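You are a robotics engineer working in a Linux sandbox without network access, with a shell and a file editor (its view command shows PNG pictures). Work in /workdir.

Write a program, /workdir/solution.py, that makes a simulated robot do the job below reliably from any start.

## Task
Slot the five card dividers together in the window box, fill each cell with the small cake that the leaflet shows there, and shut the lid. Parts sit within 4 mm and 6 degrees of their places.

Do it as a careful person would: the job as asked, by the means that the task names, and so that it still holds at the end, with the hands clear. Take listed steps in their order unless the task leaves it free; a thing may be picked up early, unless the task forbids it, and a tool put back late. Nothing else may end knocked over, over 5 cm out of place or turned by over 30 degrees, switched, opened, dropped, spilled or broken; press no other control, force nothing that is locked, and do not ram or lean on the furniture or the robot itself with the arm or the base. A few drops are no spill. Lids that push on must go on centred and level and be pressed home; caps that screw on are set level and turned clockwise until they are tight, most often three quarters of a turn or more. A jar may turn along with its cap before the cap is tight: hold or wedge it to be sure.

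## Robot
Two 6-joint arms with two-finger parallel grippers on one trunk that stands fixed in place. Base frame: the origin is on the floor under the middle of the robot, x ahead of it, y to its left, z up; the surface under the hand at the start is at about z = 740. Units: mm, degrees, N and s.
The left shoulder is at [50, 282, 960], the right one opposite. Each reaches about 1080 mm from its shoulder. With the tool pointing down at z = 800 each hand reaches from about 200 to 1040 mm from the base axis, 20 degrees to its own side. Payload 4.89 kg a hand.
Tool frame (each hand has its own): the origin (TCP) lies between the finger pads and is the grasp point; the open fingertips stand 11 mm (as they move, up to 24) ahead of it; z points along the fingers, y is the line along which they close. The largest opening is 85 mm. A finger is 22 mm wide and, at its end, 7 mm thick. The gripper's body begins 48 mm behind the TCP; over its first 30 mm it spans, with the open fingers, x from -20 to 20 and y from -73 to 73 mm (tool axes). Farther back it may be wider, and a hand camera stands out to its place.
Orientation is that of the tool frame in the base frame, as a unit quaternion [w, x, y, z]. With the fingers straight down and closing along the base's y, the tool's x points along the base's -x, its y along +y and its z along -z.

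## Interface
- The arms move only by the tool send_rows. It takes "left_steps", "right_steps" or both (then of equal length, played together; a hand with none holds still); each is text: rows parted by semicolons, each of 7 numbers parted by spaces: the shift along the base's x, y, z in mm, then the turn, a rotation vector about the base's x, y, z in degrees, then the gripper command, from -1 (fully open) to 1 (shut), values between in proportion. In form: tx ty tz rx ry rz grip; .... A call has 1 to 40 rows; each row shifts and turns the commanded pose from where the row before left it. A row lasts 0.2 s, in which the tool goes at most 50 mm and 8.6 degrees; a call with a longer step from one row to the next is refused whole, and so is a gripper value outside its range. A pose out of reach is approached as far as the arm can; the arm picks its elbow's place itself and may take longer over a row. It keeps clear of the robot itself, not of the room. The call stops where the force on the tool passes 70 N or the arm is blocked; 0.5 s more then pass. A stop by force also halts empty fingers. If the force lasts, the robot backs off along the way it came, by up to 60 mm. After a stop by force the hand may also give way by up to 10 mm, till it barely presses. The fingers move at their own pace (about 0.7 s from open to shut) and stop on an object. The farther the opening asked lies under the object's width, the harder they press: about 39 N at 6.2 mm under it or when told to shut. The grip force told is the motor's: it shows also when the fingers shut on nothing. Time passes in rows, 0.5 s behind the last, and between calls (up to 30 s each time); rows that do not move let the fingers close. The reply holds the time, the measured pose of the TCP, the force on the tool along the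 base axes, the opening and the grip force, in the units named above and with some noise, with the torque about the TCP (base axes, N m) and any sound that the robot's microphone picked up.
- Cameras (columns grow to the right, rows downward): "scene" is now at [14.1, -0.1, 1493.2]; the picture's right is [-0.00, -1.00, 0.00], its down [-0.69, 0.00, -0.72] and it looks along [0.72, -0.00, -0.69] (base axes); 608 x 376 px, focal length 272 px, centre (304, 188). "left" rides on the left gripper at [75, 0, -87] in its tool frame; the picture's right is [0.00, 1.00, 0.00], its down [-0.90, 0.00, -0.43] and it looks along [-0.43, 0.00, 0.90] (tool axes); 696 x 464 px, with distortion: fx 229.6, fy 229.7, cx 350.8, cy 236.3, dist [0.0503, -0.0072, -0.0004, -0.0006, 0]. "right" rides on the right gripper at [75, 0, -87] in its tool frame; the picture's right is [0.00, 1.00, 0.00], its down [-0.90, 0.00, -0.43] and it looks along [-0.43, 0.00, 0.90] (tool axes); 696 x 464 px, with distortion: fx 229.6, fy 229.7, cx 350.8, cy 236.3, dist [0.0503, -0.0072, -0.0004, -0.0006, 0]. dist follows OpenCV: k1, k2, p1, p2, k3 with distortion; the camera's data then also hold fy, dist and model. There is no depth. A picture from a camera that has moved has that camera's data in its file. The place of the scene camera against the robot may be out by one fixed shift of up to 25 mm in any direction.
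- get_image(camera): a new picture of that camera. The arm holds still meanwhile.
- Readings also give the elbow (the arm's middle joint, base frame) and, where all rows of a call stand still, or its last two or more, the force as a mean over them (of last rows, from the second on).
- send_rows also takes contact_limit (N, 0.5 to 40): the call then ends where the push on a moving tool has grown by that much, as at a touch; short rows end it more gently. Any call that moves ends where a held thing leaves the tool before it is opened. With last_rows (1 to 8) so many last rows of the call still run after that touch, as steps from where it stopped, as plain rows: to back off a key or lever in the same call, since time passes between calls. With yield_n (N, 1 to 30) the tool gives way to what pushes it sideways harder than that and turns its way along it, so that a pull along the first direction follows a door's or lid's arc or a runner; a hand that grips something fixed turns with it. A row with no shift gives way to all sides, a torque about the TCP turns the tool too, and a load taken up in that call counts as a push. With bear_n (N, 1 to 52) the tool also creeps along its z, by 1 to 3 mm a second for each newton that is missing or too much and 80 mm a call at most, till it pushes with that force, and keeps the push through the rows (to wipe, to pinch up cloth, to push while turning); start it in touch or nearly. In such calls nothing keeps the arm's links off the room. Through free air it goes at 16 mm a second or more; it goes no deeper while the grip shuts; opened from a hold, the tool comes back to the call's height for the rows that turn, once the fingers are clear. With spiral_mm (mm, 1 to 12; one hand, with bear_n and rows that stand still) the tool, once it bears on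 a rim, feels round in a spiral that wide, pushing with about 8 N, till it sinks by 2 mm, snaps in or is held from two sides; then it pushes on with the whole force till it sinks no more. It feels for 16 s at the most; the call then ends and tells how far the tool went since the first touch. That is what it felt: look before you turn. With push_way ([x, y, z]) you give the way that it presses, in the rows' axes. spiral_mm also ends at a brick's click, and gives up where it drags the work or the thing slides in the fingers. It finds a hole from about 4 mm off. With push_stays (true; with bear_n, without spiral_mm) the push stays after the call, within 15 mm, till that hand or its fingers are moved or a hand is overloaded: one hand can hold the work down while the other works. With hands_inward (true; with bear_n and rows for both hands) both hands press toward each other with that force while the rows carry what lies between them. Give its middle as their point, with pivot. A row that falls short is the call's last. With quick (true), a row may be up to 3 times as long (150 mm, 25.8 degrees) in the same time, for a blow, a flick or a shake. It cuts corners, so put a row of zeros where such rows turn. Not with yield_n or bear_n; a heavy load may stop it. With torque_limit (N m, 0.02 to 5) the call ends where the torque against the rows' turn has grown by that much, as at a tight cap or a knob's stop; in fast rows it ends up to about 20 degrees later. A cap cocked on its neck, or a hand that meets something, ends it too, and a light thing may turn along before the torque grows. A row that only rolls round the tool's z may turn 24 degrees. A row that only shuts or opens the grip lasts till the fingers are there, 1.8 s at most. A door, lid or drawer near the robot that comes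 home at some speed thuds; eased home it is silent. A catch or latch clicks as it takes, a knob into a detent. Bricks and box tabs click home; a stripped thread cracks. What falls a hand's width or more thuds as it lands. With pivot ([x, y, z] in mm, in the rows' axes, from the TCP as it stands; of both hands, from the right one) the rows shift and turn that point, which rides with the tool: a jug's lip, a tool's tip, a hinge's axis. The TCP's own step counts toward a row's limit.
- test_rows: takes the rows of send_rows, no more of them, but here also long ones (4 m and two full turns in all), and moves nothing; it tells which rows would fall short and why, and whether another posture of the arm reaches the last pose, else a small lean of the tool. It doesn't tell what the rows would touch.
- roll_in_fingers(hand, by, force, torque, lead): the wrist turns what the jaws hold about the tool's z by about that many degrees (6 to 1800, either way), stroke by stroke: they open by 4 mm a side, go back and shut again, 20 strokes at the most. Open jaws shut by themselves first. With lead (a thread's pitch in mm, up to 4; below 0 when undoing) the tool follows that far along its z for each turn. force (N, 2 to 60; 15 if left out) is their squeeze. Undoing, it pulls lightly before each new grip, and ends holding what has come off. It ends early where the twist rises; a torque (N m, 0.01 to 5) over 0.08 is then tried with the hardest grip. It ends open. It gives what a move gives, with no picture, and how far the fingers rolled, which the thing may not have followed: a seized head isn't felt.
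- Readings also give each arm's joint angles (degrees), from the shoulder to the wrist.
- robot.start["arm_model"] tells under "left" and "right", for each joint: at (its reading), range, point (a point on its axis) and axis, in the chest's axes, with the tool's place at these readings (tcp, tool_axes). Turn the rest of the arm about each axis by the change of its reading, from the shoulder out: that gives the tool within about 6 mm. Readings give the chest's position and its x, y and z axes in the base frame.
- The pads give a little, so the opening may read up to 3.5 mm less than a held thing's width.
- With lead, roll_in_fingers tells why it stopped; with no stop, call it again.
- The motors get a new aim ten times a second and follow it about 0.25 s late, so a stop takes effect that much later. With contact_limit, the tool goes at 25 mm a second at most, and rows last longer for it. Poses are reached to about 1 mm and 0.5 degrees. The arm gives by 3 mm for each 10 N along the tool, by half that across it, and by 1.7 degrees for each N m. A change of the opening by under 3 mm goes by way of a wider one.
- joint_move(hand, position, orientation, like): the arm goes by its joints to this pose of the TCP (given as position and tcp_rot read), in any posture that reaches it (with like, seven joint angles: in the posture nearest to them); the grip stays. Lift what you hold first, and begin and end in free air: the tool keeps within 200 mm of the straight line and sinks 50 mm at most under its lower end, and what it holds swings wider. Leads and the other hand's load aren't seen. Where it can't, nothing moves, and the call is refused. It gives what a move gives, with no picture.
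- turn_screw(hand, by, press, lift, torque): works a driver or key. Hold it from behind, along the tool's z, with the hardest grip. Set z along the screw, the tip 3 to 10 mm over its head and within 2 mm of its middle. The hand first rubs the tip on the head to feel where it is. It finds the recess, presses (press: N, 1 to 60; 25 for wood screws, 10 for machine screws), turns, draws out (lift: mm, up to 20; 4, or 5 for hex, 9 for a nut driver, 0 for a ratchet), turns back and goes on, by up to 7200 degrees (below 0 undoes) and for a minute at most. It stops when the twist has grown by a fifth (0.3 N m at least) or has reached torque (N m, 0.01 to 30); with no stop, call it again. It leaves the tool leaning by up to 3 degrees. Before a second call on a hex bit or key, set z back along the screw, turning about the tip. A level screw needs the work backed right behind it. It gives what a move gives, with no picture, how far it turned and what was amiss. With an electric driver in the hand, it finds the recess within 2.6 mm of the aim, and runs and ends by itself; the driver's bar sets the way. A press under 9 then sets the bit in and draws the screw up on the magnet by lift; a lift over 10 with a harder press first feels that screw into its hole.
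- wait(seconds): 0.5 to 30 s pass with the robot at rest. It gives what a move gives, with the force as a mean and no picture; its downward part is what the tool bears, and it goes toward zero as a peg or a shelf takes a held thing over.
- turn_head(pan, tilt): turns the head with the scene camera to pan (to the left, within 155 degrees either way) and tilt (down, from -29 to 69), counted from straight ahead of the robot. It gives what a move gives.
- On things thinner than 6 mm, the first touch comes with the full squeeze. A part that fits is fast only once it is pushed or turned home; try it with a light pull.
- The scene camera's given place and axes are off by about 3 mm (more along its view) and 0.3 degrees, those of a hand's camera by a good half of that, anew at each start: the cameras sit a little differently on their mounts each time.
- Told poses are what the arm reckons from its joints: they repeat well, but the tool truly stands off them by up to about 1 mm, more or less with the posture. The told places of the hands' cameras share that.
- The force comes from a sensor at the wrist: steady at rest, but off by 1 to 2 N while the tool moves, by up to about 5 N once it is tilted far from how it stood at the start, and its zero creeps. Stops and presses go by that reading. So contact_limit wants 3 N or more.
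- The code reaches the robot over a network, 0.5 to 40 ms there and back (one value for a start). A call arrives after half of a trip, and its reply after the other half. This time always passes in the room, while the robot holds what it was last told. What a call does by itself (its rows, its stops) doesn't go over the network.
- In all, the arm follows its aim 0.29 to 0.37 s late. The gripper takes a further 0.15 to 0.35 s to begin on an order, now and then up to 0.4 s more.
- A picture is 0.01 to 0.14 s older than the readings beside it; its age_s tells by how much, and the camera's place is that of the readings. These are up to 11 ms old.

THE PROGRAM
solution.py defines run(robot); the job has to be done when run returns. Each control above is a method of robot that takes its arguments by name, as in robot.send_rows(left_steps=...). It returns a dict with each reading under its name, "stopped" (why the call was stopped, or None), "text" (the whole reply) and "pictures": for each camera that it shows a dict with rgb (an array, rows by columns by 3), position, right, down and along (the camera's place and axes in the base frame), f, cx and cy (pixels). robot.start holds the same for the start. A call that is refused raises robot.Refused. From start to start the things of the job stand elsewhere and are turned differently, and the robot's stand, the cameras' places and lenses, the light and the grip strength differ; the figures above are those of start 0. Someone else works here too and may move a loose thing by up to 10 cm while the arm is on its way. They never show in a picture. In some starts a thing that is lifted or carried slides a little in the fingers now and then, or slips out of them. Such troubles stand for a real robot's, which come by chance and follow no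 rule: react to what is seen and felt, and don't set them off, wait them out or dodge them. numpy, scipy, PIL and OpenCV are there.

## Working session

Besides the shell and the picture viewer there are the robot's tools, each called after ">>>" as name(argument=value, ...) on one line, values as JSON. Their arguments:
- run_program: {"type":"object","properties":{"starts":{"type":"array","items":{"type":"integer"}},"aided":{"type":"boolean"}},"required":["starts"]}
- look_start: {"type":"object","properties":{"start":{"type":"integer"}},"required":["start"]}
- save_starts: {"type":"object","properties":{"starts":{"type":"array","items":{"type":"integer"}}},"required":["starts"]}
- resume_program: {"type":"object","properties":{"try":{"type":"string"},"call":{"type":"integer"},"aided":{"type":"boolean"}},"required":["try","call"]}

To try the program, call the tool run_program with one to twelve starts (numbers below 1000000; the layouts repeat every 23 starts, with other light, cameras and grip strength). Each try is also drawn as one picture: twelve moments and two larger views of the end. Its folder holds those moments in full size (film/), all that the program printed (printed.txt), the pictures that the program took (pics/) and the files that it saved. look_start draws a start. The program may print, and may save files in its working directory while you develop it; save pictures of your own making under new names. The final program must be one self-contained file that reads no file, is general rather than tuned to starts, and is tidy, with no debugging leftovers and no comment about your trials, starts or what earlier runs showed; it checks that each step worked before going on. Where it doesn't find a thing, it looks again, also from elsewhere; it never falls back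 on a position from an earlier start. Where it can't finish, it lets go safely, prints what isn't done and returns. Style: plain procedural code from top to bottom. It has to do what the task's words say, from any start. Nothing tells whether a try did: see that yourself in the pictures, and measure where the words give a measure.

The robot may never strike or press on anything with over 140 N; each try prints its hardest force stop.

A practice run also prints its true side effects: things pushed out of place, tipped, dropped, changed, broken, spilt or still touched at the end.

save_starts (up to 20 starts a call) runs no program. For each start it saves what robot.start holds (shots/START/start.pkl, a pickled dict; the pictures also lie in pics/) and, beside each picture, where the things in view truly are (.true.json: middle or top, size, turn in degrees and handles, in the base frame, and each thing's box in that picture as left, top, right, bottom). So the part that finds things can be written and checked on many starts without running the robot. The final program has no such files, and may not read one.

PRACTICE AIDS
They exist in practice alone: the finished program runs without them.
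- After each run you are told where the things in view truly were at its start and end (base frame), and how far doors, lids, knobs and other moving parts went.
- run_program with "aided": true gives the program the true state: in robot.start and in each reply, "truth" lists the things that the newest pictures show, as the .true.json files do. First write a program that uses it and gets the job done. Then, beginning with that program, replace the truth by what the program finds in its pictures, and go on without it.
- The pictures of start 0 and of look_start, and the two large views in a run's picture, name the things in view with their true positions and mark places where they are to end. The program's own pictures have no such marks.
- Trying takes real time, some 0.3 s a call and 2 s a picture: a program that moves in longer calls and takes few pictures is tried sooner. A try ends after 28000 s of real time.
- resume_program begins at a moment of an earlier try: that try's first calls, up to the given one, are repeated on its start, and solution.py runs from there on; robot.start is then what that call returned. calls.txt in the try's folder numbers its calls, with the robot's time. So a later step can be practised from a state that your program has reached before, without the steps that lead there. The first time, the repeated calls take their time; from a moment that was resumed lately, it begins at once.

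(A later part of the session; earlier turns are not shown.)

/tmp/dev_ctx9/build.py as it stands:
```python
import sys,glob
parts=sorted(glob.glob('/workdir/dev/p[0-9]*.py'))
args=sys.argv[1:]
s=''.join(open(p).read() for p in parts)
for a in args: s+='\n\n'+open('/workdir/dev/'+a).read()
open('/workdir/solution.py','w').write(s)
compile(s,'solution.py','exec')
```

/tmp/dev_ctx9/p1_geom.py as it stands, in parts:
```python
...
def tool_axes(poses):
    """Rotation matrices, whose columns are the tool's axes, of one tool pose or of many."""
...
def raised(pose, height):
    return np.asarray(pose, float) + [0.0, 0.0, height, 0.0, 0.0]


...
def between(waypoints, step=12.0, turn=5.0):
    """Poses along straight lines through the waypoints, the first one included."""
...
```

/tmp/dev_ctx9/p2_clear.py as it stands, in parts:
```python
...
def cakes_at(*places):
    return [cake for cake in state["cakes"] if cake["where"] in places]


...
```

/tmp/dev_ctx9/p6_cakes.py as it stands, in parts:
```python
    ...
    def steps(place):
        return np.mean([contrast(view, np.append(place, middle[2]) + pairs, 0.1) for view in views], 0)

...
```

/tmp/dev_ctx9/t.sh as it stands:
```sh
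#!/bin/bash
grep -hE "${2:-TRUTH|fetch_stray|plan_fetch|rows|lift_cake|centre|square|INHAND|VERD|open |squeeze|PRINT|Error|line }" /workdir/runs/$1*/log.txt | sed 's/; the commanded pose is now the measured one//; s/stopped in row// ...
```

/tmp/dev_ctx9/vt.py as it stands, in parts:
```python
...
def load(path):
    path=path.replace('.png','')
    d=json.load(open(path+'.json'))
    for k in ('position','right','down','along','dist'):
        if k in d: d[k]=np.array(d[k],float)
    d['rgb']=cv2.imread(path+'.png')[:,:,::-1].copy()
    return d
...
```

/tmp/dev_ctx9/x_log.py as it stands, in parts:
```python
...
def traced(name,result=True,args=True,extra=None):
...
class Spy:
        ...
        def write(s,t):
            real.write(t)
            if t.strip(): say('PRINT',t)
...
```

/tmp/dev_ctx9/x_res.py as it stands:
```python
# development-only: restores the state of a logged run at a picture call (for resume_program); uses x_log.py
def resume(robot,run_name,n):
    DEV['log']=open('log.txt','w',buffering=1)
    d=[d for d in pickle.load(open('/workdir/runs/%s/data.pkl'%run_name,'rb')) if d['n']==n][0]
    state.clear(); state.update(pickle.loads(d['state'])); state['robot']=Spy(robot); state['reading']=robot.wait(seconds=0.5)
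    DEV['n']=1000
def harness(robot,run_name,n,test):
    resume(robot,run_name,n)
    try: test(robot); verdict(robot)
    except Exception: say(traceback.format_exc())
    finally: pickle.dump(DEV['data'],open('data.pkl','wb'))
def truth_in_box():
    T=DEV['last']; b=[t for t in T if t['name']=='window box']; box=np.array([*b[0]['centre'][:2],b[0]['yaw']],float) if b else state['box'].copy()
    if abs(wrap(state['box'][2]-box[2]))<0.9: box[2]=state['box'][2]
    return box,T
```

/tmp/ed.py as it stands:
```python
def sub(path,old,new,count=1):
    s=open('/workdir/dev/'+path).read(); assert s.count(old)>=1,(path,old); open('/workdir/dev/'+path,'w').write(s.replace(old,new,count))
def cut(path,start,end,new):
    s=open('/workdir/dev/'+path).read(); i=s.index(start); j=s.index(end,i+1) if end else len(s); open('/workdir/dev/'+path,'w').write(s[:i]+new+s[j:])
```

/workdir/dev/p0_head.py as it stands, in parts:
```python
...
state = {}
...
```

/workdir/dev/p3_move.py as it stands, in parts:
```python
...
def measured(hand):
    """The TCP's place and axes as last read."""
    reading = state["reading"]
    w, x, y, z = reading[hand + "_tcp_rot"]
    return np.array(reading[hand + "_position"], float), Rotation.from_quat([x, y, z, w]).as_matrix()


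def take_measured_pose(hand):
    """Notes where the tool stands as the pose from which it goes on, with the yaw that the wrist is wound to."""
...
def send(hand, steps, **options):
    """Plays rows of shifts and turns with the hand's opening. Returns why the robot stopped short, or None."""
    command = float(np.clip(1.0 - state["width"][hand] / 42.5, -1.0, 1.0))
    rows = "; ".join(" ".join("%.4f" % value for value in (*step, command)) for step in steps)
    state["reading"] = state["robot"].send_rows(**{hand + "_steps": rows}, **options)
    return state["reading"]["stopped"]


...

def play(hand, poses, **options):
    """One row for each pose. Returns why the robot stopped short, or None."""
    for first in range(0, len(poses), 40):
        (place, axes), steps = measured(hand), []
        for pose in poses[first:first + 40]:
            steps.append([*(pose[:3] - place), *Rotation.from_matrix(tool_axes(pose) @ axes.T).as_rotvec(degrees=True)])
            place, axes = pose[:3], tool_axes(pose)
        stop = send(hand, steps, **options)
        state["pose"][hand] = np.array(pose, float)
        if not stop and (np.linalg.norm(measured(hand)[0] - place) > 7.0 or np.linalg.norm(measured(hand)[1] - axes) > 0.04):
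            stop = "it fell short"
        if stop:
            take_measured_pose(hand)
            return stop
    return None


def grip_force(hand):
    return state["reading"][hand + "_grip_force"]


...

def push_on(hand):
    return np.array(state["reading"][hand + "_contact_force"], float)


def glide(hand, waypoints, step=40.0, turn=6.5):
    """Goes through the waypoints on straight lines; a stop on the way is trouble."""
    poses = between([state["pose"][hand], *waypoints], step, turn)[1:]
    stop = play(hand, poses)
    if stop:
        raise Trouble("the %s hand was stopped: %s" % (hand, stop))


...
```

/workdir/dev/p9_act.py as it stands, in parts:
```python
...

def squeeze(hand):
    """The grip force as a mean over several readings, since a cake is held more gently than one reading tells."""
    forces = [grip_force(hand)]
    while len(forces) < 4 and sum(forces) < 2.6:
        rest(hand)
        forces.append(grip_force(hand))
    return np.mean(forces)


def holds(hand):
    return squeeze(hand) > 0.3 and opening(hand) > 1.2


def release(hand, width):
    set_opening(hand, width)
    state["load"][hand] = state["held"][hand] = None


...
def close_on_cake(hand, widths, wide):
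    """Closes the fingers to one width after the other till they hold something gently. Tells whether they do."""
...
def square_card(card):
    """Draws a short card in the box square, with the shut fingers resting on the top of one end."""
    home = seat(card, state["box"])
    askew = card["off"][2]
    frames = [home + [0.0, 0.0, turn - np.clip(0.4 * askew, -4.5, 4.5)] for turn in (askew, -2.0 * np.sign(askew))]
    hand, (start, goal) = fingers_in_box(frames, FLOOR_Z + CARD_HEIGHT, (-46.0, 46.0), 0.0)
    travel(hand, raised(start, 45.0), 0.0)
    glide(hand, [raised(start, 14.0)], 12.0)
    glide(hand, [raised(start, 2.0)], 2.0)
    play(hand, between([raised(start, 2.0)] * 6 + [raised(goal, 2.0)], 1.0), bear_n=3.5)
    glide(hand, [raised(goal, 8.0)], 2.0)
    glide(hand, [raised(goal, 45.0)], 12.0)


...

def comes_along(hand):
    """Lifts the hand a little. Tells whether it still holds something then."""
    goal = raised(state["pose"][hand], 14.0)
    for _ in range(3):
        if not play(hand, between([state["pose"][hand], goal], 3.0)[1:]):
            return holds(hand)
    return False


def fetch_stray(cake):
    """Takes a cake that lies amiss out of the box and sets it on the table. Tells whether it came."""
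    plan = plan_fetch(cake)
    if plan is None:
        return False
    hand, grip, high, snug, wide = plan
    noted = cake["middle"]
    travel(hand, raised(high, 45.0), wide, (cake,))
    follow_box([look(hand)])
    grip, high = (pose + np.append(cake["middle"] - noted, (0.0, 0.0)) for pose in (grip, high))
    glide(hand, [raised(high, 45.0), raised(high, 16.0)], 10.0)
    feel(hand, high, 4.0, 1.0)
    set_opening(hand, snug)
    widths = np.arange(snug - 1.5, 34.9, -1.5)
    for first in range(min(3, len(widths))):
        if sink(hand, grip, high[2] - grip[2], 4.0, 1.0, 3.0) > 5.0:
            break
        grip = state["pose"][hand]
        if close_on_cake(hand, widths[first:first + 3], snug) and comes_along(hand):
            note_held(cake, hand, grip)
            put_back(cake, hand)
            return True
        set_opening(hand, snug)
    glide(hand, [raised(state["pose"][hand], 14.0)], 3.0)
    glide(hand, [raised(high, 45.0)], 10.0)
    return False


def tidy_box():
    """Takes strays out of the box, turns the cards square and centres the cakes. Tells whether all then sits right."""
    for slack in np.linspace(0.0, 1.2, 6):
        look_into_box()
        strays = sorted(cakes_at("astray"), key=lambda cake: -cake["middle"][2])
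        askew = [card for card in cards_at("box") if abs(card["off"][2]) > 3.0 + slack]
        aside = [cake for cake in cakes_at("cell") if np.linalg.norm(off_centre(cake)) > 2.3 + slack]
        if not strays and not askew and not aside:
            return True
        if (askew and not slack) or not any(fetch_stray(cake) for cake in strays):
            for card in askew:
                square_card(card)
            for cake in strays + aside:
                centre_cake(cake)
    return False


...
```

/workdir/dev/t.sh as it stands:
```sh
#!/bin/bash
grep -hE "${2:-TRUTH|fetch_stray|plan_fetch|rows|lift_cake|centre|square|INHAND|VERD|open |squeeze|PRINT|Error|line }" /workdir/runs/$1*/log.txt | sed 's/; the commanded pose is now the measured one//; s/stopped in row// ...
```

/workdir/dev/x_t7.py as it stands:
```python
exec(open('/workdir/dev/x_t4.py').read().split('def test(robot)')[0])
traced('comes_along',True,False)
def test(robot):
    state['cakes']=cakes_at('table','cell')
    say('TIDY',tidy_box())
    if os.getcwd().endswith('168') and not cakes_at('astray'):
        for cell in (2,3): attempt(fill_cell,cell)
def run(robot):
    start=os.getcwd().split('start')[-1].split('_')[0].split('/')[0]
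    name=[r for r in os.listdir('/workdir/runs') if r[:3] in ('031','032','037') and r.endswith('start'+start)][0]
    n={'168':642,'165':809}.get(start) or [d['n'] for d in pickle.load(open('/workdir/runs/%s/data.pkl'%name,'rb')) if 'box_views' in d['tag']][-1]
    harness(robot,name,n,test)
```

```bash
cd /workdir; python3 - <<'EOF'
import sys; sys.path.insert(0,'/tmp')
from ed import *
sub('p9_act.py','(askew, -2.0 * np.sign(askew))','(askew, -1.2 * np.sign(askew))')
s=open('/workdir/dev/p9_act.py').read()
i=s.index('def squeeze'); j=s.index('def release')
block=s[i:j]; open('/workdir/dev/p9_act.py','w').write(s[:i]+s[j:])
s=open('/workdir/dev/p3_move.py').read()
i=s.index('def play'); j=s.index('def grip_force'); k=s.index('def push_on'); l=s.index('def glide')
new='''def play_rows(hand, poses, **options):
    """One row for each of up to 40 poses. Returns why the robot stopped short, or None."""
    (place, axes), steps = measured(hand), []
    for pose in poses:
        steps.append([*(pose[:3] - place), *Rotation.from_matrix(tool_axes(pose) @ axes.T).as_rotvec(degrees=True)])
        place, axes = pose[:3], tool_axes(pose)
    stop = send(hand, steps, **options)
    state["pose"][hand] = np.array(poses[-1], float)
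    if np.linalg.norm(measured(hand)[0] - place) > 7.0 or np.linalg.norm(measured(hand)[1] - axes) > 0.04:
        stop = stop or "it fell short"
    if stop:
        take_measured_pose(hand)
    return stop


def play(hand, poses, **options):
    """Goes through the poses, and on after an alarm of a lost load that is still felt. Returns why it did not."""
    poses, alarms = np.asarray(poses, float), 0
    while len(poses):
        stop = play_rows(hand, poses[:40], **options)
        if not stop:
            poses = poses[40:]
        elif "left the tool" in stop and alarms < 4 and holds(hand):
            away = np.linalg.norm((poses[:40] - state["pose"][hand]) * (1, 1, 1, 6, 6), axis=1)
            poses, alarms = poses[away.argmin():], alarms + 1
        else:
            return stop
    return None


'''
open('/workdir/dev/p3_move.py','w').write(s[:i]+s[j:k]+block+new+s[l:])
cut('p9_act.py','def comes_along','def fetch_stray','')
sub('p9_act.py','''        if close_on_cake(hand, widths[first:first + 3], snug) and comes_along(hand):
''','''        lift = between([grip, raised(grip, 14.0)], 3.0)[1:]
        if close_on_cake(hand, widths[first:first + 3], snug) and not play(hand, lift) and holds(hand):
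''')
EOF
grep -n "push_on" dev/p*.py; sed -i "s/^traced('comes_along.*//" dev/x_t7.py; echo 'def push_on(hand): return np.array(state["reading"][hand + "_contact_force"], float)' >> dev/x_log.py; python3 dev/build.py x_log.py x_res.py x_t7.py; sed -n 808,811p runs/037_start165/calls.txt; python3 -c "
import pickle
print([d['n'] for d in pickle.load(open('/workdir/runs/037_start165/data.pkl','rb')) if 795<d['n']<820])"
```

```text
808 1172.6 s send_rows
809 1173.4 s send_rows
810 1173.4 s get_image
811 1181.5 s send_rows
[796, 800, 804, 807, 810]
```

```bash
cd /workdir; sed -i "s/'165':809/'165':810/" dev/x_t7.py; python3 - <<'EOF'
import sys; sys.path.insert(0,'/tmp')
from ed import *
sub('p3_move.py','''def push_on(hand):
    return np.array(state["reading"][hand + "_contact_force"], float)


''','') if 'def push_on' in open('/workdir/dev/p3_move.py').read() else None
sub('x_t7.py',"state['cakes']=cakes_at('table','cell')","state['cakes']=cakes_at('table','cell'); traced('play_rows',False,False)")
EOF
python3 dev/build.py x_log.py x_res.py x_t7.py
```

```text
(no output)
```

>>> resume_program(try="037_start165", call=810, aided=true)

```text
start 165: the program ran to its end; ended at 1294 s after 58 calls; force stops 0; side effects: none; picture: runs/040_start165/film.png
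truly, at the start (base frame, mm): window box middle [866.0, -70.0, 775.0], turned -90.0 degrees; long divider middle [788.0, -260.0, 766.0], turned 0.0 degrees; short divider middle [713.0, -298.0, 766.0], turned 0.0 degrees; short divider middle [713.0, -336.0, 766.0], turned 0.0 degrees; short divider middle [713.0, -374.0, 766.0], turned 0.0 degrees; short divider middle [713.0, -412.0, 766.0], turned 0.0 degrees; steamed cake middle [640.0, 98.0, 771.0], turned -146.0 degrees; steamed cake middle [756.0, 72.0, 771.0], turned -11.0 degrees; sesame ball middle [718.0, -487.0, 759.0], turned -157.0 degrees; sesame ball middle [748.0, 324.0, 759.0], turned -33.0 degrees; coconut cake middle [740.0, -21.0, 771.0], turned -29.0 degrees; coconut cake middle [755.0, -90.0, 771.0], turned -18.0 degrees; chocolate cake middle [911.0, 262.0, 771.0], turned -174.0 degrees; chocolate cake middle [915.0, 201.0, 771.0], turned 83.0 degrees; yam cake middle [982.0, -454.0, 759.0], turned -53.0 degrees; yam cake middle [817.0, -379.0, 771.0], turned -42.0 degrees
truly, at the end (base frame, mm): window box middle [733.0, -49.0, 775.0], turned -159.0 degrees; long divider middle [734.0, -49.0, 769.0], turned 21.0 degrees; short divider middle [818.0, -17.0, 769.0], turned -69.0 degrees; short divider middle [762.0, -39.0, 769.0], turned -73.0 degrees; short divider middle [706.0, -60.0, 769.0], turned -69.0 degrees; short divider middle [649.0, -82.0, 769.0], turned -68.0 degrees; steamed cake middle [832.0, 22.0, 774.0], turned -80.0 degrees; steamed cake middle [856.0, -36.0, 774.0], turned -6.0 degrees; sesame ball middle [778.0, 2.0, 774.0], turned 150.0 degrees; sesame ball middle [800.0, -58.0, 774.0], turned -55.0 degrees; coconut cake middle [722.0, -20.0, 774.0], turned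 139.0 degrees; coconut cake middle [743.0, -78.0, 774.0], turned -74.0 degrees; chocolate cake middle [688.0, -100.0, 774.0], turned -154.0 degrees; chocolate cake middle [666.0, -42.0, 774.0], turned 27.0 degrees; yam cake middle [631.0, -120.0, 774.0], turned -170.0 degrees; yam cake middle [609.0, -63.0, 774.0], turned 147.0 degrees
```

```bash
cd /workdir; dev/t.sh 040 "TRUTH|TIDY|rows|centre|square|fetch|comes|= sink|open |squeeze|PRINT|Error|line |VERD|shift_cake|lower_cake|= inspect" 330 | grep -v fit_frame
```

```text
  822  TRUTH sh-91(y0 t3) sh-30(y-4 t2) sh30(y0 t2) sh90(y-12 t0) ste1(2,-0,0 t0) ste0(1,0,0 t0) ses3(-0,-1,0 t0) ses2(1,1,0 t0) coc5(-0,-0,0 t0) coc4(1,-0,0 t0) cho6(0,1,0 t0) cho7(0,1,0 t0) yam8(2,-1,0 t0) yam9(5,2,0 t0)
  822  square_card <card 90 [ 713.4 -412.2    0.2] box>
  832  centre_cake <yam [605.7 -66.8 773.5] t0 q0.80 cell>
  838    rows right [605.7 -66.6 816.1] F [-0.1 -1.2  0.7] w 0.0 g 14.2 STOP  9 touch
  871  TRUTH sh-91(y0 t0) sh-31(y-4 t2) sh29(y0 t0) sh90(y1 t3) ste1(2,-0,0 t0) ste0(0,1,0 t0) ses3(-0,-1,0 t0) ses2(1,1,0 t0) coc5(-0,-0,0 t0) coc4(1,-0,0 t0) cho6(0,1,0 t0) cho7(0,1,0 t0) yam8(1,-1,0 t0) yam9(1,0,0 t0)
  871  TIDY True
  873  VERDICT n=15 lo(-0.9,0.4,0 y0 t0) sh(-0.8,0.3,0 y0 t0) sh(-0.7,1.0,0 y-4 t2) sh(-0.9,0.7,0 y0 t0) sh(0.2,1.0,0 y1 t3) ste(2.2,-0.2,0 t0) ste(0.4,0.5,0 t0) ses(-0.2,-0.7,0 t0) ses(0.6,1.2,0 t0) coc(-0.0,-0.0,0 t0) coc(1.0,-0.3,0 t0) cho(0.2,0.7,0 t0) cho(0.1,0.7,0 t0) yam(0.6,-0.9,0 t0) yam(0.9,0.0,0 t0)
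```

```bash
cd /workdir; python3 - <<'EOF'
import sys; sys.path.insert(0,'/tmp')
from ed import *
sub('p9_act.py','abs(card["off"][2]) > 3.0 + slack','abs(card["off"][2]) > 2.3 + slack')
EOF
python3 dev/build.py x_log.py
```

```text
(no output)
```

>>> run_program(starts=[177,178,179,180,181,182,183,184,185,186,187,188], aided=true)

```text
start 177: the program ran to its end; ended at 1080 s after 693 calls; force stops 0; side effects: none; picture: runs/041_start177/film.png
truly, at the start (base frame, mm): window box middle [866.0, -20.0, 775.0], turned -90.0 degrees; long divider middle [788.0, -210.0, 766.0], turned 0.0 degrees; short divider middle [713.0, -248.0, 766.0], turned 0.0 degrees; short divider middle [713.0, -286.0, 766.0], turned 0.0 degrees; short divider middle [713.0, -324.0, 766.0], turned 0.0 degrees; short divider middle [713.0, -362.0, 766.0], turned 0.0 degrees; steamed cake middle [696.0, 14.0, 771.0], turned -158.0 degrees; steamed cake middle [658.0, 316.0, 771.0], turned -146.0 degrees; sesame ball middle [743.0, -451.0, 759.0], turned 14.0 degrees; sesame ball middle [743.0, 404.0, 759.0], turned 55.0 degrees; coconut cake middle [869.0, 209.0, 771.0], turned 65.0 degrees; coconut cake middle [907.0, -446.0, 759.0], turned 86.0 degrees; chocolate cake middle [676.0, 120.0, 771.0], turned 154.0 degrees; chocolate cake middle [756.0, -118.0, 771.0], turned -9.0 degrees; yam cake middle [985.0, -401.0, 759.0], turned -85.0 degrees; yam cake middle [686.0, -135.0, 771.0], turned 77.0 degrees
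truly, at the end (base frame, mm): window box middle [800.0, -19.0, 775.0], turned -90.0 degrees; long divider middle [800.0, -18.0, 769.0], turned 90.0 degrees; short divider middle [800.0, 72.0, 769.0], turned 0.0 degrees; short divider middle [800.0, 11.0, 769.0], turned 0.0 degrees; short divider middle [800.0, -48.0, 769.0], turned 0.0 degrees; short divider middle [800.0, -108.0, 769.0], turned 0.0 degrees; steamed cake middle [769.0, 101.0, 774.0], turned -172.0 degrees; steamed cake middle [831.0, 100.0, 774.0], turned -146.0 degrees; sesame ball middle [832.0, 41.0, 774.0], turned 11.0 degrees; sesame ball middle [769.0, 42.0, 774.0], turned 167.0 degrees; coconut cake middle [769.0, -18.0, 774.0], turned 78.0 degrees; coconut cake middle [831.0, -18.0, 774.0], turned 85.0 degrees; chocolate cake middle [831.0, -79.0, 774.0], turned 153.0 degrees; chocolate cake middle [769.0, -78.0, 774.0], turned -12.0 degrees; yam cake middle [828.0, -137.0, 774.0], turned -83.0 degrees; yam cake middle [769.0, -137.0, 774.0], turned 79.0 degrees
truly, parts that move: door turns from 0 (shut) to 100 (open) degrees: 0 at the start, 0 to 0 on the way, 0 at the end; window box lid turns from 0 (shut) to 125 (open) degrees: 126.2 at the start, 126.2 to 126.2 on the way, 126.2 at the end
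Trouble: the fingers closed on no cake

start 178: the program ran to its end; ended at 994 s after 626 calls; force stops 0; side effects: none; picture: runs/041_start178/film.png
truly, at the start (base frame, mm): window box middle [879.0, -112.0, 775.0], turned 27.0 degrees; long divider middle [788.0, -260.0, 766.0], turned 0.0 degrees; short divider middle [713.0, -298.0, 766.0], turned 0.0 degrees; short divider middle [713.0, -336.0, 766.0], turned 0.0 degrees; short divider middle [713.0, -374.0, 766.0], turned 0.0 degrees; short divider middle [713.0, -412.0, 766.0], turned 0.0 degrees; steamed cake middle [919.0, 327.0, 761.0], turned -47.0 degrees; steamed cake middle [1024.0, 174.0, 759.0], turned 6.0 degrees; sesame ball middle [977.0, -460.0, 759.0], turned -28.0 degrees; sesame ball middle [945.0, 111.0, 771.0], turned 47.0 degrees; coconut cake middle [789.0, 202.0, 771.0], turned -104.0 degrees; coconut cake middle [780.0, -469.0, 759.0], turned 111.0 degrees; chocolate cake middle [666.0, 164.0, 771.0], turned 20.0 degrees; chocolate cake middle [766.0, 276.0, 771.0], turned 16.0 degrees; yam cake middle [936.0, -315.0, 771.0], turned -141.0 degrees; yam cake middle [656.0, -179.0, 771.0], turned -37.0 degrees
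truly, at the end (base frame, mm): window box middle [787.0, -12.0, 775.0], turned -94.0 degrees; long divider middle [788.0, -11.0, 769.0], turned 86.0 degrees; short divider middle [793.0, 78.0, 769.0], turned -4.0 degrees; short divider middle [790.0, 19.0, 769.0], turned -4.0 degrees; short divider middle [786.0, -41.0, 769.0], turned -4.0 degrees; short divider middle [782.0, -101.0, 769.0], turned -3.0 degrees; steamed cake middle [825.0, 107.0, 774.0], turned -101.0 degrees; steamed cake middle [763.0, 109.0, 774.0], turned 31.0 degrees; sesame ball middle [759.0, 51.0, 774.0], turned -33.0 degrees; sesame ball middle [821.0, 46.0, 774.0], turned 45.0 degrees; coconut cake middle [756.0, -10.0, 774.0], turned -105.0 degrees; coconut cake middle [819.0, -14.0, 774.0], turned 107.0 degrees; chocolate cake middle [752.0, -69.0, 774.0], turned 16.0 degrees; chocolate cake middle [815.0, -73.0, 774.0], turned 9.0 degrees; yam cake middle [750.0, -127.0, 774.0], turned -158.0 degrees; yam cake middle [811.0, -131.0, 774.0], turned -38.0 degrees

start 179: the program ran to its end; ended at 846 s after 582 calls; force stops 0; side effects: none; picture: runs/041_start179/film.png
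truly, at the start (base frame, mm): window box middle [894.0, 96.0, 775.0], turned 148.0 degrees; long divider middle [777.0, -109.0, 766.0], turned 0.0 degrees; short divider middle [702.0, -146.0, 766.0], turned 0.0 degrees; short divider middle [702.0, -184.0, 766.0], turned 0.0 degrees; short divider middle [701.0, -222.0, 766.0], turned 0.0 degrees; short divider middle [701.0, -260.0, 766.0], turned 0.0 degrees; steamed cake middle [830.0, 467.0, 759.0], turned -76.0 degrees; steamed cake middle [642.0, 105.0, 771.0], turned -95.0 degrees; sesame ball middle [839.0, -317.0, 759.0], turned 31.0 degrees; sesame ball middle [694.0, 250.0, 771.0], turned -86.0 degrees; coconut cake middle [625.0, 37.0, 771.0], turned 56.0 degrees; coconut cake middle [642.0, -62.0, 771.0], turned -103.0 degrees; chocolate cake middle [671.0, 463.0, 764.0], turned 139.0 degrees; chocolate cake middle [828.0, 402.0, 771.0], turned 1.0 degrees; yam cake middle [919.0, -271.0, 771.0], turned 43.0 degrees; yam cake middle [700.0, -307.0, 759.0], turned 164.0 degrees
truly, at the end (base frame, mm): window box middle [805.0, 79.0, 775.0], turned -93.0 degrees; long divider middle [804.0, 80.0, 769.0], turned 87.0 degrees; short divider middle [808.0, 169.0, 769.0], turned -2.0 degrees; short divider middle [805.0, 109.0, 769.0], turned -3.0 degrees; short divider middle [803.0, 49.0, 769.0], turned -2.0 degrees; short divider middle [800.0, -10.0, 769.0], turned -2.0 degrees; steamed cake middle [842.0, 197.0, 774.0], turned -81.0 degrees; steamed cake middle [779.0, 199.0, 774.0], turned -81.0 degrees; sesame ball middle [778.0, 140.0, 774.0], turned 32.0 degrees; sesame ball middle [839.0, 136.0, 774.0], turned -93.0 degrees; coconut cake middle [773.0, 80.0, 774.0], turned 54.0 degrees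; coconut cake middle [836.0, 76.0, 774.0], turned -104.0 degrees; chocolate cake middle [771.0, 19.0, 774.0], turned 136.0 degrees; chocolate cake middle [833.0, 17.0, 774.0], turned -2.0 degrees; yam cake middle [831.0, -43.0, 774.0], turned 41.0 degrees; yam cake middle [767.0, -40.0, 774.0], turned 144.0 degrees
Trouble: a cake is not where it was

start 180: the program ran to its end; ended at 1106 s after 722 calls; force stops 0; side effects: none; picture: runs/041_start180/film.png
truly, at the start (base frame, mm): window box middle [839.0, 100.0, 775.0], turned -4.0 degrees; long divider middle [788.0, -110.0, 766.0], turned 0.0 degrees; short divider middle [713.0, -148.0, 766.0], turned 0.0 degrees; short divider middle [713.0, -186.0, 766.0], turned 0.0 degrees; short divider middle [713.0, -224.0, 766.0], turned 0.0 degrees; short divider middle [713.0, -262.0, 766.0], turned 0.0 degrees; steamed cake middle [701.0, 303.0, 771.0], turned -10.0 degrees; steamed cake middle [917.0, 460.0, 759.0], turned -1.0 degrees; sesame ball middle [784.0, -348.0, 759.0], turned 157.0 degrees; sesame ball middle [804.0, 427.0, 771.0], turned -42.0 degrees; coconut cake middle [947.0, 388.0, 771.0], turned -32.0 degrees; coconut cake middle [908.0, -152.0, 771.0], turned 96.0 degrees; chocolate cake middle [733.0, 461.0, 759.0], turned 89.0 degrees; chocolate cake middle [786.0, -17.0, 771.0], turned 83.0 degrees; yam cake middle [979.0, -282.0, 759.0], turned -72.0 degrees; yam cake middle [983.0, -129.0, 759.0], turned 39.0 degrees
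truly, at the end (base frame, mm): window box middle [762.0, 93.0, 775.0], turned -82.0 degrees; long divider middle [762.0, 93.0, 769.0], turned -82.0 degrees; short divider middle [749.0, 182.0, 769.0], turned 9.0 degrees; short divider middle [757.0, 122.0, 769.0], turned 8.0 degrees; short divider middle [766.0, 63.0, 769.0], turned 9.0 degrees; short divider middle [775.0, 4.0, 769.0], turned 8.0 degrees; steamed cake middle [775.0, 216.0, 774.0], turned 28.0 degrees; steamed cake middle [714.0, 206.0, 774.0], turned 27.0 degrees; sesame ball middle [783.0, 157.0, 774.0], turned 150.0 degrees; sesame ball middle [722.0, 148.0, 774.0], turned -47.0 degrees; coconut cake middle [732.0, 88.0, 774.0], turned -40.0 degrees; coconut cake middle [793.0, 98.0, 774.0], turned 90.0 degrees; chocolate cake middle [740.0, 29.0, 774.0], turned 81.0 degrees; chocolate cake middle [802.0, 39.0, 774.0], turned 73.0 degrees; yam cake middle [810.0, -20.0, 774.0], turned -78.0 degrees; yam cake middle [749.0, -32.0, 774.0], turned 18.0 degrees
truly, parts that move: window box lid turns from 0 (shut) to 125 (open) degrees: 127.1 at the start, 127.1 to 130.5 on the way, 130.5 at the end; door turns from 0 (shut) to 100 (open) degrees: 0 at the start, 0 to 0 on the way, 0 at the end
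Trouble: the divider does not find its slots
Trouble: the left hand was stopped: stopped in row 11 (left hand): the held thing left the tool; the commanded pose is now the measured one

start 181: the program ran to its end; ended at 1239 s after 819 calls; force stops 0; side effects: none; picture: runs/041_start181/film.png
truly, at the start (base frame, mm): window box middle [826.0, -68.0, 775.0], turned -130.0 degrees; long divider middle [788.0, -260.0, 766.0], turned 0.0 degrees; short divider middle [713.0, -298.0, 766.0], turned 0.0 degrees; short divider middle [713.0, -336.0, 766.0], turned 0.0 degrees; short divider middle [713.0, -374.0, 766.0], turned 0.0 degrees; short divider middle [713.0, -412.0, 766.0], turned 0.0 degrees; steamed cake middle [779.0, 365.0, 759.0], turned 84.0 degrees; steamed cake middle [679.0, 181.0, 771.0], turned -52.0 degrees; sesame ball middle [872.0, -475.0, 759.0], turned -19.0 degrees; sesame ball middle [712.0, 278.0, 771.0], turned 173.0 degrees; coconut cake middle [905.0, 356.0, 759.0], turned 171.0 degrees; coconut cake middle [673.0, -501.0, 759.0], turned -65.0 degrees; chocolate cake middle [911.0, 220.0, 771.0], turned 14.0 degrees; chocolate cake middle [637.0, 310.0, 764.0], turned 85.0 degrees; yam cake middle [787.0, -504.0, 759.0], turned 24.0 degrees; yam cake middle [985.0, -325.0, 759.0], turned -154.0 degrees
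truly, at the end (base frame, mm): window box middle [815.0, -56.0, 775.0], turned -90.0 degrees; long divider middle [816.0, -56.0, 769.0], turned 90.0 degrees; short divider middle [816.0, 34.0, 769.0], turned -1.0 degrees; short divider middle [816.0, -25.0, 769.0], turned 0.0 degrees; short divider middle [816.0, -86.0, 769.0], turned -1.0 degrees; short divider middle [815.0, -146.0, 769.0], turned -1.0 degrees; steamed cake middle [785.0, 63.0, 774.0], turned -11.0 degrees; steamed cake middle [847.0, 64.0, 774.0], turned -56.0 degrees; sesame ball middle [785.0, 3.0, 774.0], turned -19.0 degrees; sesame ball middle [847.0, 4.0, 774.0], turned 170.0 degrees; coconut cake middle [785.0, -55.0, 774.0], turned -94.0 degrees; coconut cake middle [847.0, -56.0, 774.0], turned -65.0 degrees; chocolate cake middle [784.0, -116.0, 774.0], turned 11.0 degrees; chocolate cake middle [847.0, -116.0, 774.0], turned 82.0 degrees; yam cake middle [846.0, -177.0, 774.0], turned 24.0 degrees; yam cake middle [784.0, -176.0, 774.0], turned 100.0 degrees
truly, parts that move: window box lid turns from 0 (shut) to 125 (open) degrees: 125.7 at the start, 125.7 to 127.7 on the way, 127.7 at the end; door turns from 0 (shut) to 100 (open) degrees: 0 at the start, 0 to 0 on the way, 0 at the end; door lever turns from 0 (shut) to 40 (open) degrees: -0 at the start, -0 to -0 on the way, -0 at the end
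Trouble: the fingers closed on no cake
Trouble: a cake is not where it was

start 182: the program ran to its end; ended at 807 s after 525 calls; force stops 0; side effects: none; picture: runs/041_start182/film.png
truly, at the start (base frame, mm): window box middle [899.0, -49.0, 775.0], turned 84.0 degrees; long divider middle [788.0, -260.0, 766.0], turned 0.0 degrees; short divider middle [713.0, -298.0, 766.0], turned 0.0 degrees; short divider middle [713.0, -336.0, 766.0], turned 0.0 degrees; short divider middle [713.0, -374.0, 766.0], turned 0.0 degrees; short divider middle [713.0, -412.0, 766.0], turned 0.0 degrees; steamed cake middle [677.0, 185.0, 771.0], turned 32.0 degrees; steamed cake middle [777.0, 316.0, 759.0], turned 125.0 degrees; sesame ball middle [897.0, -307.0, 771.0], turned 28.0 degrees; sesame ball middle [939.0, 237.0, 771.0], turned 67.0 degrees; coconut cake middle [736.0, 84.0, 771.0], turned -114.0 degrees; coconut cake middle [698.0, -125.0, 771.0], turned 33.0 degrees; chocolate cake middle [653.0, 78.0, 771.0], turned 138.0 degrees; chocolate cake middle [638.0, -43.0, 771.0], turned -39.0 degrees; yam cake middle [696.0, -506.0, 759.0], turned -67.0 degrees; yam cake middle [918.0, -372.0, 771.0], turned -173.0 degrees
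truly, at the end (base frame, mm): window box middle [815.0, -40.0, 775.0], turned -86.0 degrees; long divider middle [815.0, -40.0, 769.0], turned -86.0 degrees; short divider middle [809.0, 50.0, 769.0], turned 4.0 degrees; short divider middle [813.0, -9.0, 769.0], turned 5.0 degrees; short divider middle [818.0, -69.0, 769.0], turned 4.0 degrees; short divider middle [822.0, -130.0, 769.0], turned 4.0 degrees; steamed cake middle [775.0, 78.0, 774.0], turned 38.0 degrees; steamed cake middle [836.0, 81.0, 774.0], turned 129.0 degrees; sesame ball middle [778.0, 18.0, 774.0], turned 60.0 degrees; sesame ball middle [841.0, 22.0, 774.0], turned 71.0 degrees; coconut cake middle [846.0, -38.0, 774.0], turned -110.0 degrees; coconut cake middle [785.0, -43.0, 774.0], turned 38.0 degrees; chocolate cake middle [788.0, -103.0, 774.0], turned 143.0 degrees; chocolate cake middle [851.0, -97.0, 774.0], turned -32.0 degrees; yam cake middle [792.0, -161.0, 774.0], turned -63.0 degrees; yam cake middle [856.0, -159.0, 774.0], turned -166.0 degrees

start 183: the program ran to its end; ended at 1153 s after 729 calls; force stops 0; side effects: none; picture: runs/041_start183/film.png
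truly, at the start (base frame, mm): window box middle [928.0, -168.0, 775.0], turned 180.0 degrees; long divider middle [788.0, -260.0, 766.0], turned 0.0 degrees; short divider middle [713.0, -298.0, 766.0], turned 0.0 degrees; short divider middle [713.0, -336.0, 766.0], turned 0.0 degrees; short divider middle [713.0, -374.0, 766.0], turned 0.0 degrees; short divider middle [713.0, -412.0, 766.0], turned 0.0 degrees; steamed cake middle [868.0, 234.0, 771.0], turned 32.0 degrees; steamed cake middle [885.0, -60.0, 771.0], turned -98.0 degrees; sesame ball middle [816.0, -408.0, 771.0], turned -81.0 degrees; sesame ball middle [701.0, 310.0, 759.0], turned 91.0 degrees; coconut cake middle [741.0, -27.0, 771.0], turned -154.0 degrees; coconut cake middle [792.0, -492.0, 759.0], turned -46.0 degrees; chocolate cake middle [974.0, 163.0, 759.0], turned -97.0 degrees; chocolate cake middle [824.0, -37.0, 771.0], turned 172.0 degrees; yam cake middle [703.0, -461.0, 759.0], turned -179.0 degrees; yam cake middle [654.0, -106.0, 771.0], turned -179.0 degrees
truly, at the end (base frame, mm): window box middle [801.0, -31.0, 775.0], turned -99.0 degrees; long divider middle [800.0, -30.0, 769.0], turned 81.0 degrees; short divider middle [815.0, 59.0, 769.0], turned -9.0 degrees; short divider middle [805.0, -1.0, 769.0], turned -9.0 degrees; short divider middle [796.0, -60.0, 769.0], turned -9.0 degrees; short divider middle [786.0, -120.0, 769.0], turned -9.0 degrees; steamed cake middle [851.0, 83.0, 774.0], turned 38.0 degrees; steamed cake middle [790.0, 92.0, 774.0], turned -88.0 degrees; sesame ball middle [840.0, 24.0, 774.0], turned -73.0 degrees; sesame ball middle [779.0, 34.0, 774.0], turned 97.0 degrees; coconut cake middle [769.0, -26.0, 774.0], turned -148.0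 degrees; coconut cake middle [831.0, -35.0, 774.0], turned -41.0 degrees; chocolate cake middle [761.0, -85.0, 774.0], turned -94.0 degrees; chocolate cake middle [822.0, -94.0, 774.0], turned 154.0 degrees; yam cake middle [751.0, -145.0, 774.0], turned 158.0 degrees; yam cake middle [814.0, -154.0, 774.0], turned -175.0 degrees
Trouble: the right hand was stopped: stopped in row 8 (right hand): the held thing left the tool; the commanded pose is now the measured one
Trouble: a cake is not where it was

start 184: the program ran to its end; ended at 1528 s after 982 calls; force stops 0; side effects: none; picture: runs/041_start184/film.png
truly, at the start (base frame, mm): window box middle [835.0, 80.0, 775.0], turned 94.0 degrees; long divider middle [774.0, -108.0, 766.0], turned 0.0 degrees; short divider middle [699.0, -146.0, 766.0], turned 0.0 degrees; short divider middle [698.0, -184.0, 766.0], turned 0.0 degrees; short divider middle [698.0, -222.0, 766.0], turned 0.0 degrees; short divider middle [698.0, -260.0, 766.0], turned 0.0 degrees; steamed cake middle [888.0, 464.0, 759.0], turned 85.0 degrees; steamed cake middle [777.0, 373.0, 771.0], turned 27.0 degrees; sesame ball middle [899.0, -212.0, 771.0], turned 158.0 degrees; sesame ball middle [686.0, 217.0, 771.0], turned 58.0 degrees; coconut cake middle [1004.0, 360.0, 759.0], turned -13.0 degrees; coconut cake middle [716.0, -309.0, 759.0], turned -138.0 degrees; chocolate cake middle [703.0, 115.0, 771.0], turned -119.0 degrees; chocolate cake middle [701.0, 389.0, 771.0], turned -12.0 degrees; yam cake middle [686.0, -43.0, 771.0], turned 151.0 degrees; yam cake middle [844.0, -349.0, 759.0], turned -87.0 degrees
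truly, at the end (base frame, mm): window box middle [771.0, 77.0, 775.0], turned -75.0 degrees; long divider middle [770.0, 78.0, 769.0], turned -75.0 degrees; short divider middle [747.0, 165.0, 769.0], turned 15.0 degrees; short divider middle [763.0, 107.0, 769.0], turned 15.0 degrees; short divider middle [779.0, 49.0, 769.0], turned 15.0 degrees; short divider middle [794.0, -9.0, 769.0], turned 15.0 degrees; steamed cake middle [711.0, 185.0, 774.0], turned 86.0 degrees; steamed cake middle [768.0, 200.0, 774.0], turned 27.0 degrees; sesame ball middle [782.0, 144.0, 774.0], turned 156.0 degrees; sesame ball middle [725.0, 128.0, 774.0], turned 56.0 degrees; coconut cake middle [802.0, 86.0, 774.0], turned 21.0 degrees; coconut cake middle [742.0, 69.0, 774.0], turned 176.0 degrees; chocolate cake middle [757.0, 12.0, 774.0], turned -159.0 degrees; chocolate cake middle [815.0, 28.0, 774.0], turned -10.0 degrees; yam cake middle [772.0, -46.0, 774.0], turned 152.0 degrees; yam cake middle [834.0, -32.0, 774.0], turned -86.0 degrees
Trouble: the right hand was stopped: stopped in row 7 (right hand): the held thing left the tool; the commanded pose is now the measured one
Trouble: a cake is not where it was
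Trouble: a cake is not where it was
Trouble: a cake is not where it was
Trouble: a cake is not where it was
Trouble: a cake is not where it was

start 185: the program ran to its end; ended at 928 s after 616 calls; force stops 0; side effects: none; picture: runs/041_start185/film.png
truly, at the start (base frame, mm): window box middle [795.0, 72.0, 775.0], turned 1.0 degrees; long divider middle [788.0, -60.0, 766.0], turned 0.0 degrees; short divider middle [713.0, -98.0, 766.0], turned 0.0 degrees; short divider middle [713.0, -136.0, 766.0], turned 0.0 degrees; short divider middle [713.0, -174.0, 766.0], turned 0.0 degrees; short divider middle [713.0, -212.0, 766.0], turned 0.0 degrees; steamed cake middle [653.0, 317.0, 771.0], turned -24.0 degrees; steamed cake middle [740.0, 215.0, 771.0], turned 43.0 degrees; sesame ball middle [939.0, -168.0, 771.0], turned 11.0 degrees; sesame ball middle [972.0, 413.0, 759.0], turned -47.0 degrees; coconut cake middle [724.0, 350.0, 771.0], turned -66.0 degrees; coconut cake middle [836.0, -306.0, 759.0], turned 156.0 degrees; chocolate cake middle [920.0, 339.0, 771.0], turned 86.0 degrees; chocolate cake middle [655.0, 249.0, 771.0], turned -103.0 degrees; yam cake middle [764.0, -260.0, 759.0], turned -40.0 degrees; yam cake middle [913.0, -304.0, 759.0], turned -76.0 degrees
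truly, at the end (base frame, mm): window box middle [752.0, 141.0, 775.0], turned -89.0 degrees; long divider middle [753.0, 140.0, 769.0], turned -89.0 degrees; short divider middle [751.0, 230.0, 769.0], turned 1.0 degrees; short divider middle [752.0, 170.0, 769.0], turned 1.0 degrees; short divider middle [753.0, 110.0, 769.0], turned 0.0 degrees; short divider middle [716.0, -233.0, 751.0], turned 0.0 degrees; steamed cake middle [653.0, 316.0, 771.0], turned -24.0 degrees; steamed cake middle [740.0, 441.0, 771.0], turned 42.0 degrees; sesame ball middle [939.0, -169.0, 771.0], turned 11.0 degrees; sesame ball middle [972.0, 413.0, 759.0], turned -47.0 degrees; coconut cake middle [724.0, 349.0, 771.0], turned -66.0 degrees; coconut cake middle [836.0, -306.0, 759.0], turned 156.0 degrees; chocolate cake middle [920.0, 338.0, 771.0], turned 86.0 degrees; chocolate cake middle [807.0, 374.0, 771.0], turned -103.0 degrees; yam cake middle [764.0, -260.0, 759.0], turned -40.0 degrees; yam cake middle [913.0, -304.0, 759.0], turned -76.0 degrees
Trouble: the right hand was stopped: stopped in row 1 (right hand): the held thing left the tool; the commanded pose is now the measured one
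Trouble: the divider does not sit in its place
Trouble: the divider does not find its slots
Trouble: the fingers closed on no divider
Trouble: the fingers closed on no divider
Trouble: the fingers closed on no divider
Given up: the fingers closed on no divider. Not done: 1 dividers, 10 cakes and the lid.

start 186: the program ran to its end; ended at 811 s after 529 calls; force stops 0; side effects: none; picture: runs/041_start186/film.png
truly, at the start (base frame, mm): window box middle [834.0, -54.0, 775.0], turned 164.0 degrees; long divider middle [779.0, -206.0, 766.0], turned 0.0 degrees; short divider middle [704.0, -243.0, 766.0], turned 0.0 degrees; short divider middle [704.0, -281.0, 766.0], turned 0.0 degrees; short divider middle [703.0, -319.0, 766.0], turned 0.0 degrees; short divider middle [703.0, -357.0, 766.0], turned 0.0 degrees; steamed cake middle [943.0, 336.0, 771.0], turned 118.0 degrees; steamed cake middle [818.0, 279.0, 771.0], turned -158.0 degrees; sesame ball middle [889.0, -289.0, 771.0], turned -82.0 degrees; sesame ball middle [902.0, 243.0, 771.0], turned -131.0 degrees; coconut cake middle [712.0, 227.0, 771.0], turned 37.0 degrees; coconut cake middle [772.0, -422.0, 759.0], turned 24.0 degrees; chocolate cake middle [757.0, 132.0, 771.0], turned -8.0 degrees; chocolate cake middle [667.0, 93.0, 771.0], turned -68.0 degrees; yam cake middle [992.0, -293.0, 759.0], turned -46.0 degrees; yam cake middle [927.0, -424.0, 759.0], turned 164.0 degrees
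truly, at the end (base frame, mm): window box middle [822.0, -14.0, 775.0], turned -106.0 degrees; long divider middle [821.0, -14.0, 769.0], turned 74.0 degrees; short divider middle [846.0, 73.0, 769.0], turned -16.0 degrees; short divider middle [829.0, 15.0, 769.0], turned -16.0 degrees; short divider middle [813.0, -43.0, 769.0], turned -16.0 degrees; short divider middle [797.0, -100.0, 769.0], turned -16.0 degrees; steamed cake middle [823.0, 110.0, 774.0], turned 132.0 degrees; steamed cake middle [884.0, 93.0, 774.0], turned -161.0 degrees; sesame ball middle [867.0, 35.0, 774.0], turned -80.0 degrees; sesame ball middle [807.0, 52.0, 774.0], turned -132.0 degrees; coconut cake middle [792.0, -5.0, 774.0], turned 35.0 degrees; coconut cake middle [852.0, -23.0, 774.0], turned 24.0 degrees; chocolate cake middle [775.0, -63.0, 774.0], turned -11.0 degrees; chocolate cake middle [835.0, -80.0, 774.0], turned -69.0 degrees; yam cake middle [757.0, -120.0, 774.0], turned 164.0 degrees; yam cake middle [819.0, -139.0, 774.0], turned 163.0 degrees
Trouble: a cake is not where it was

start 187: the program ran to its end; ended at 674 s after 452 calls; force stops 0; side effects: none; picture: runs/041_start187/film.png
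truly, at the start (base frame, mm): window box middle [840.0, -5.0, 775.0], turned -93.0 degrees; long divider middle [788.0, -210.0, 766.0], turned 0.0 degrees; short divider middle [713.0, -248.0, 766.0], turned 0.0 degrees; short divider middle [713.0, -286.0, 766.0], turned 0.0 degrees; short divider middle [713.0, -324.0, 766.0], turned 0.0 degrees; short divider middle [713.0, -362.0, 766.0], turned 0.0 degrees; steamed cake middle [685.0, 225.0, 771.0], turned 98.0 degrees; steamed cake middle [686.0, 154.0, 771.0], turned 170.0 degrees; sesame ball middle [974.0, -270.0, 759.0], turned -90.0 degrees; sesame ball middle [716.0, 71.0, 771.0], turned 33.0 degrees; coconut cake middle [657.0, 364.0, 759.0], turned -69.0 degrees; coconut cake middle [660.0, -61.0, 771.0], turned -111.0 degrees; chocolate cake middle [844.0, 293.0, 771.0], turned -16.0 degrees; chocolate cake middle [944.0, 249.0, 771.0], turned -148.0 degrees; yam cake middle [991.0, -369.0, 759.0], turned 108.0 degrees; yam cake middle [677.0, -422.0, 759.0], turned 6.0 degrees
truly, at the end (base frame, mm): window box middle [817.0, 24.0, 775.0], turned -103.0 degrees; long divider middle [817.0, 25.0, 769.0], turned 77.0 degrees; short divider middle [837.0, 112.0, 769.0], turned -14.0 degrees; short divider middle [824.0, 54.0, 769.0], turned -13.0 degrees; short divider middle [811.0, -5.0, 769.0], turned -13.0 degrees; short divider middle [797.0, -63.0, 769.0], turned -13.0 degrees; steamed cake middle [815.0, 149.0, 774.0], turned 101.0 degrees; steamed cake middle [874.0, 134.0, 774.0], turned 172.0 degrees; sesame ball middle [800.0, 91.0, 774.0], turned -88.0 degrees; sesame ball middle [860.0, 75.0, 774.0], turned 35.0 degrees; coconut cake middle [788.0, 31.0, 774.0], turned -68.0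 degrees; coconut cake middle [848.0, 17.0, 774.0], turned -109.0 degrees; chocolate cake middle [835.0, -42.0, 774.0], turned -12.0 degrees; chocolate cake middle [774.0, -28.0, 774.0], turned -144.0 degrees; yam cake middle [760.0, -87.0, 774.0], turned 4.0 degrees; yam cake middle [822.0, -100.0, 774.0], turned 8.0 degrees

start 188: the program ran to its end; ended at 1411 s after 942 calls; force stops 0; side effects: none; picture: runs/041_start188/film.png
truly, at the start (base frame, mm): window box middle [866.0, -70.0, 775.0], turned -90.0 degrees; long divider middle [788.0, -260.0, 766.0], turned 0.0 degrees; short divider middle [713.0, -298.0, 766.0], turned 0.0 degrees; short divider middle [713.0, -336.0, 766.0], turned 0.0 degrees; short divider middle [713.0, -374.0, 766.0], turned 0.0 degrees; short divider middle [713.0, -412.0, 766.0], turned 0.0 degrees; steamed cake middle [640.0, 98.0, 771.0], turned -146.0 degrees; steamed cake middle [756.0, 72.0, 771.0], turned -11.0 degrees; sesame ball middle [718.0, -487.0, 759.0], turned -157.0 degrees; sesame ball middle [748.0, 324.0, 759.0], turned -33.0 degrees; coconut cake middle [740.0, -21.0, 771.0], turned -29.0 degrees; coconut cake middle [755.0, -90.0, 771.0], turned -18.0 degrees; chocolate cake middle [911.0, 262.0, 771.0], turned -174.0 degrees; chocolate cake middle [915.0, 201.0, 771.0], turned 83.0 degrees; yam cake middle [982.0, -454.0, 759.0], turned -53.0 degrees; yam cake middle [817.0, -379.0, 771.0], turned -42.0 degrees
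truly, at the end (base frame, mm): window box middle [786.0, -7.0, 775.0], turned -89.0 degrees; long divider middle [786.0, -7.0, 769.0], turned -89.0 degrees; short divider middle [784.0, 83.0, 769.0], turned 1.0 degrees; short divider middle [785.0, 23.0, 769.0], turned 1.0 degrees; short divider middle [786.0, -37.0, 769.0], turned 2.0 degrees; short divider middle [788.0, -97.0, 769.0], turned 1.0 degrees; steamed cake middle [815.0, 112.0, 774.0], turned -145.0 degrees; steamed cake middle [754.0, 110.0, 774.0], turned -9.0 degrees; sesame ball middle [816.0, 55.0, 774.0], turned -156.0 degrees; sesame ball middle [755.0, 53.0, 774.0], turned -33.0 degrees; coconut cake middle [817.0, -7.0, 774.0], turned -27.0 degrees; coconut cake middle [755.0, -8.0, 774.0], turned -14.0 degrees; chocolate cake middle [819.0, -66.0, 774.0], turned -120.0 degrees; chocolate cake middle [756.0, -68.0, 774.0], turned -143.0 degrees; yam cake middle [758.0, -129.0, 774.0], turned -55.0 degrees; yam cake middle [822.0, -126.0, 774.0], turned -39.0 degrees
Trouble: the cake does not go down into its cell
Trouble: the left hand was stopped: stopped in row 24 (left hand): the held thing left the tool; the commanded pose is now the measured one
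Trouble: the right hand was stopped: stopped in row 15 (right hand): the held thing left the tool; the commanded pose is now the measured one
```

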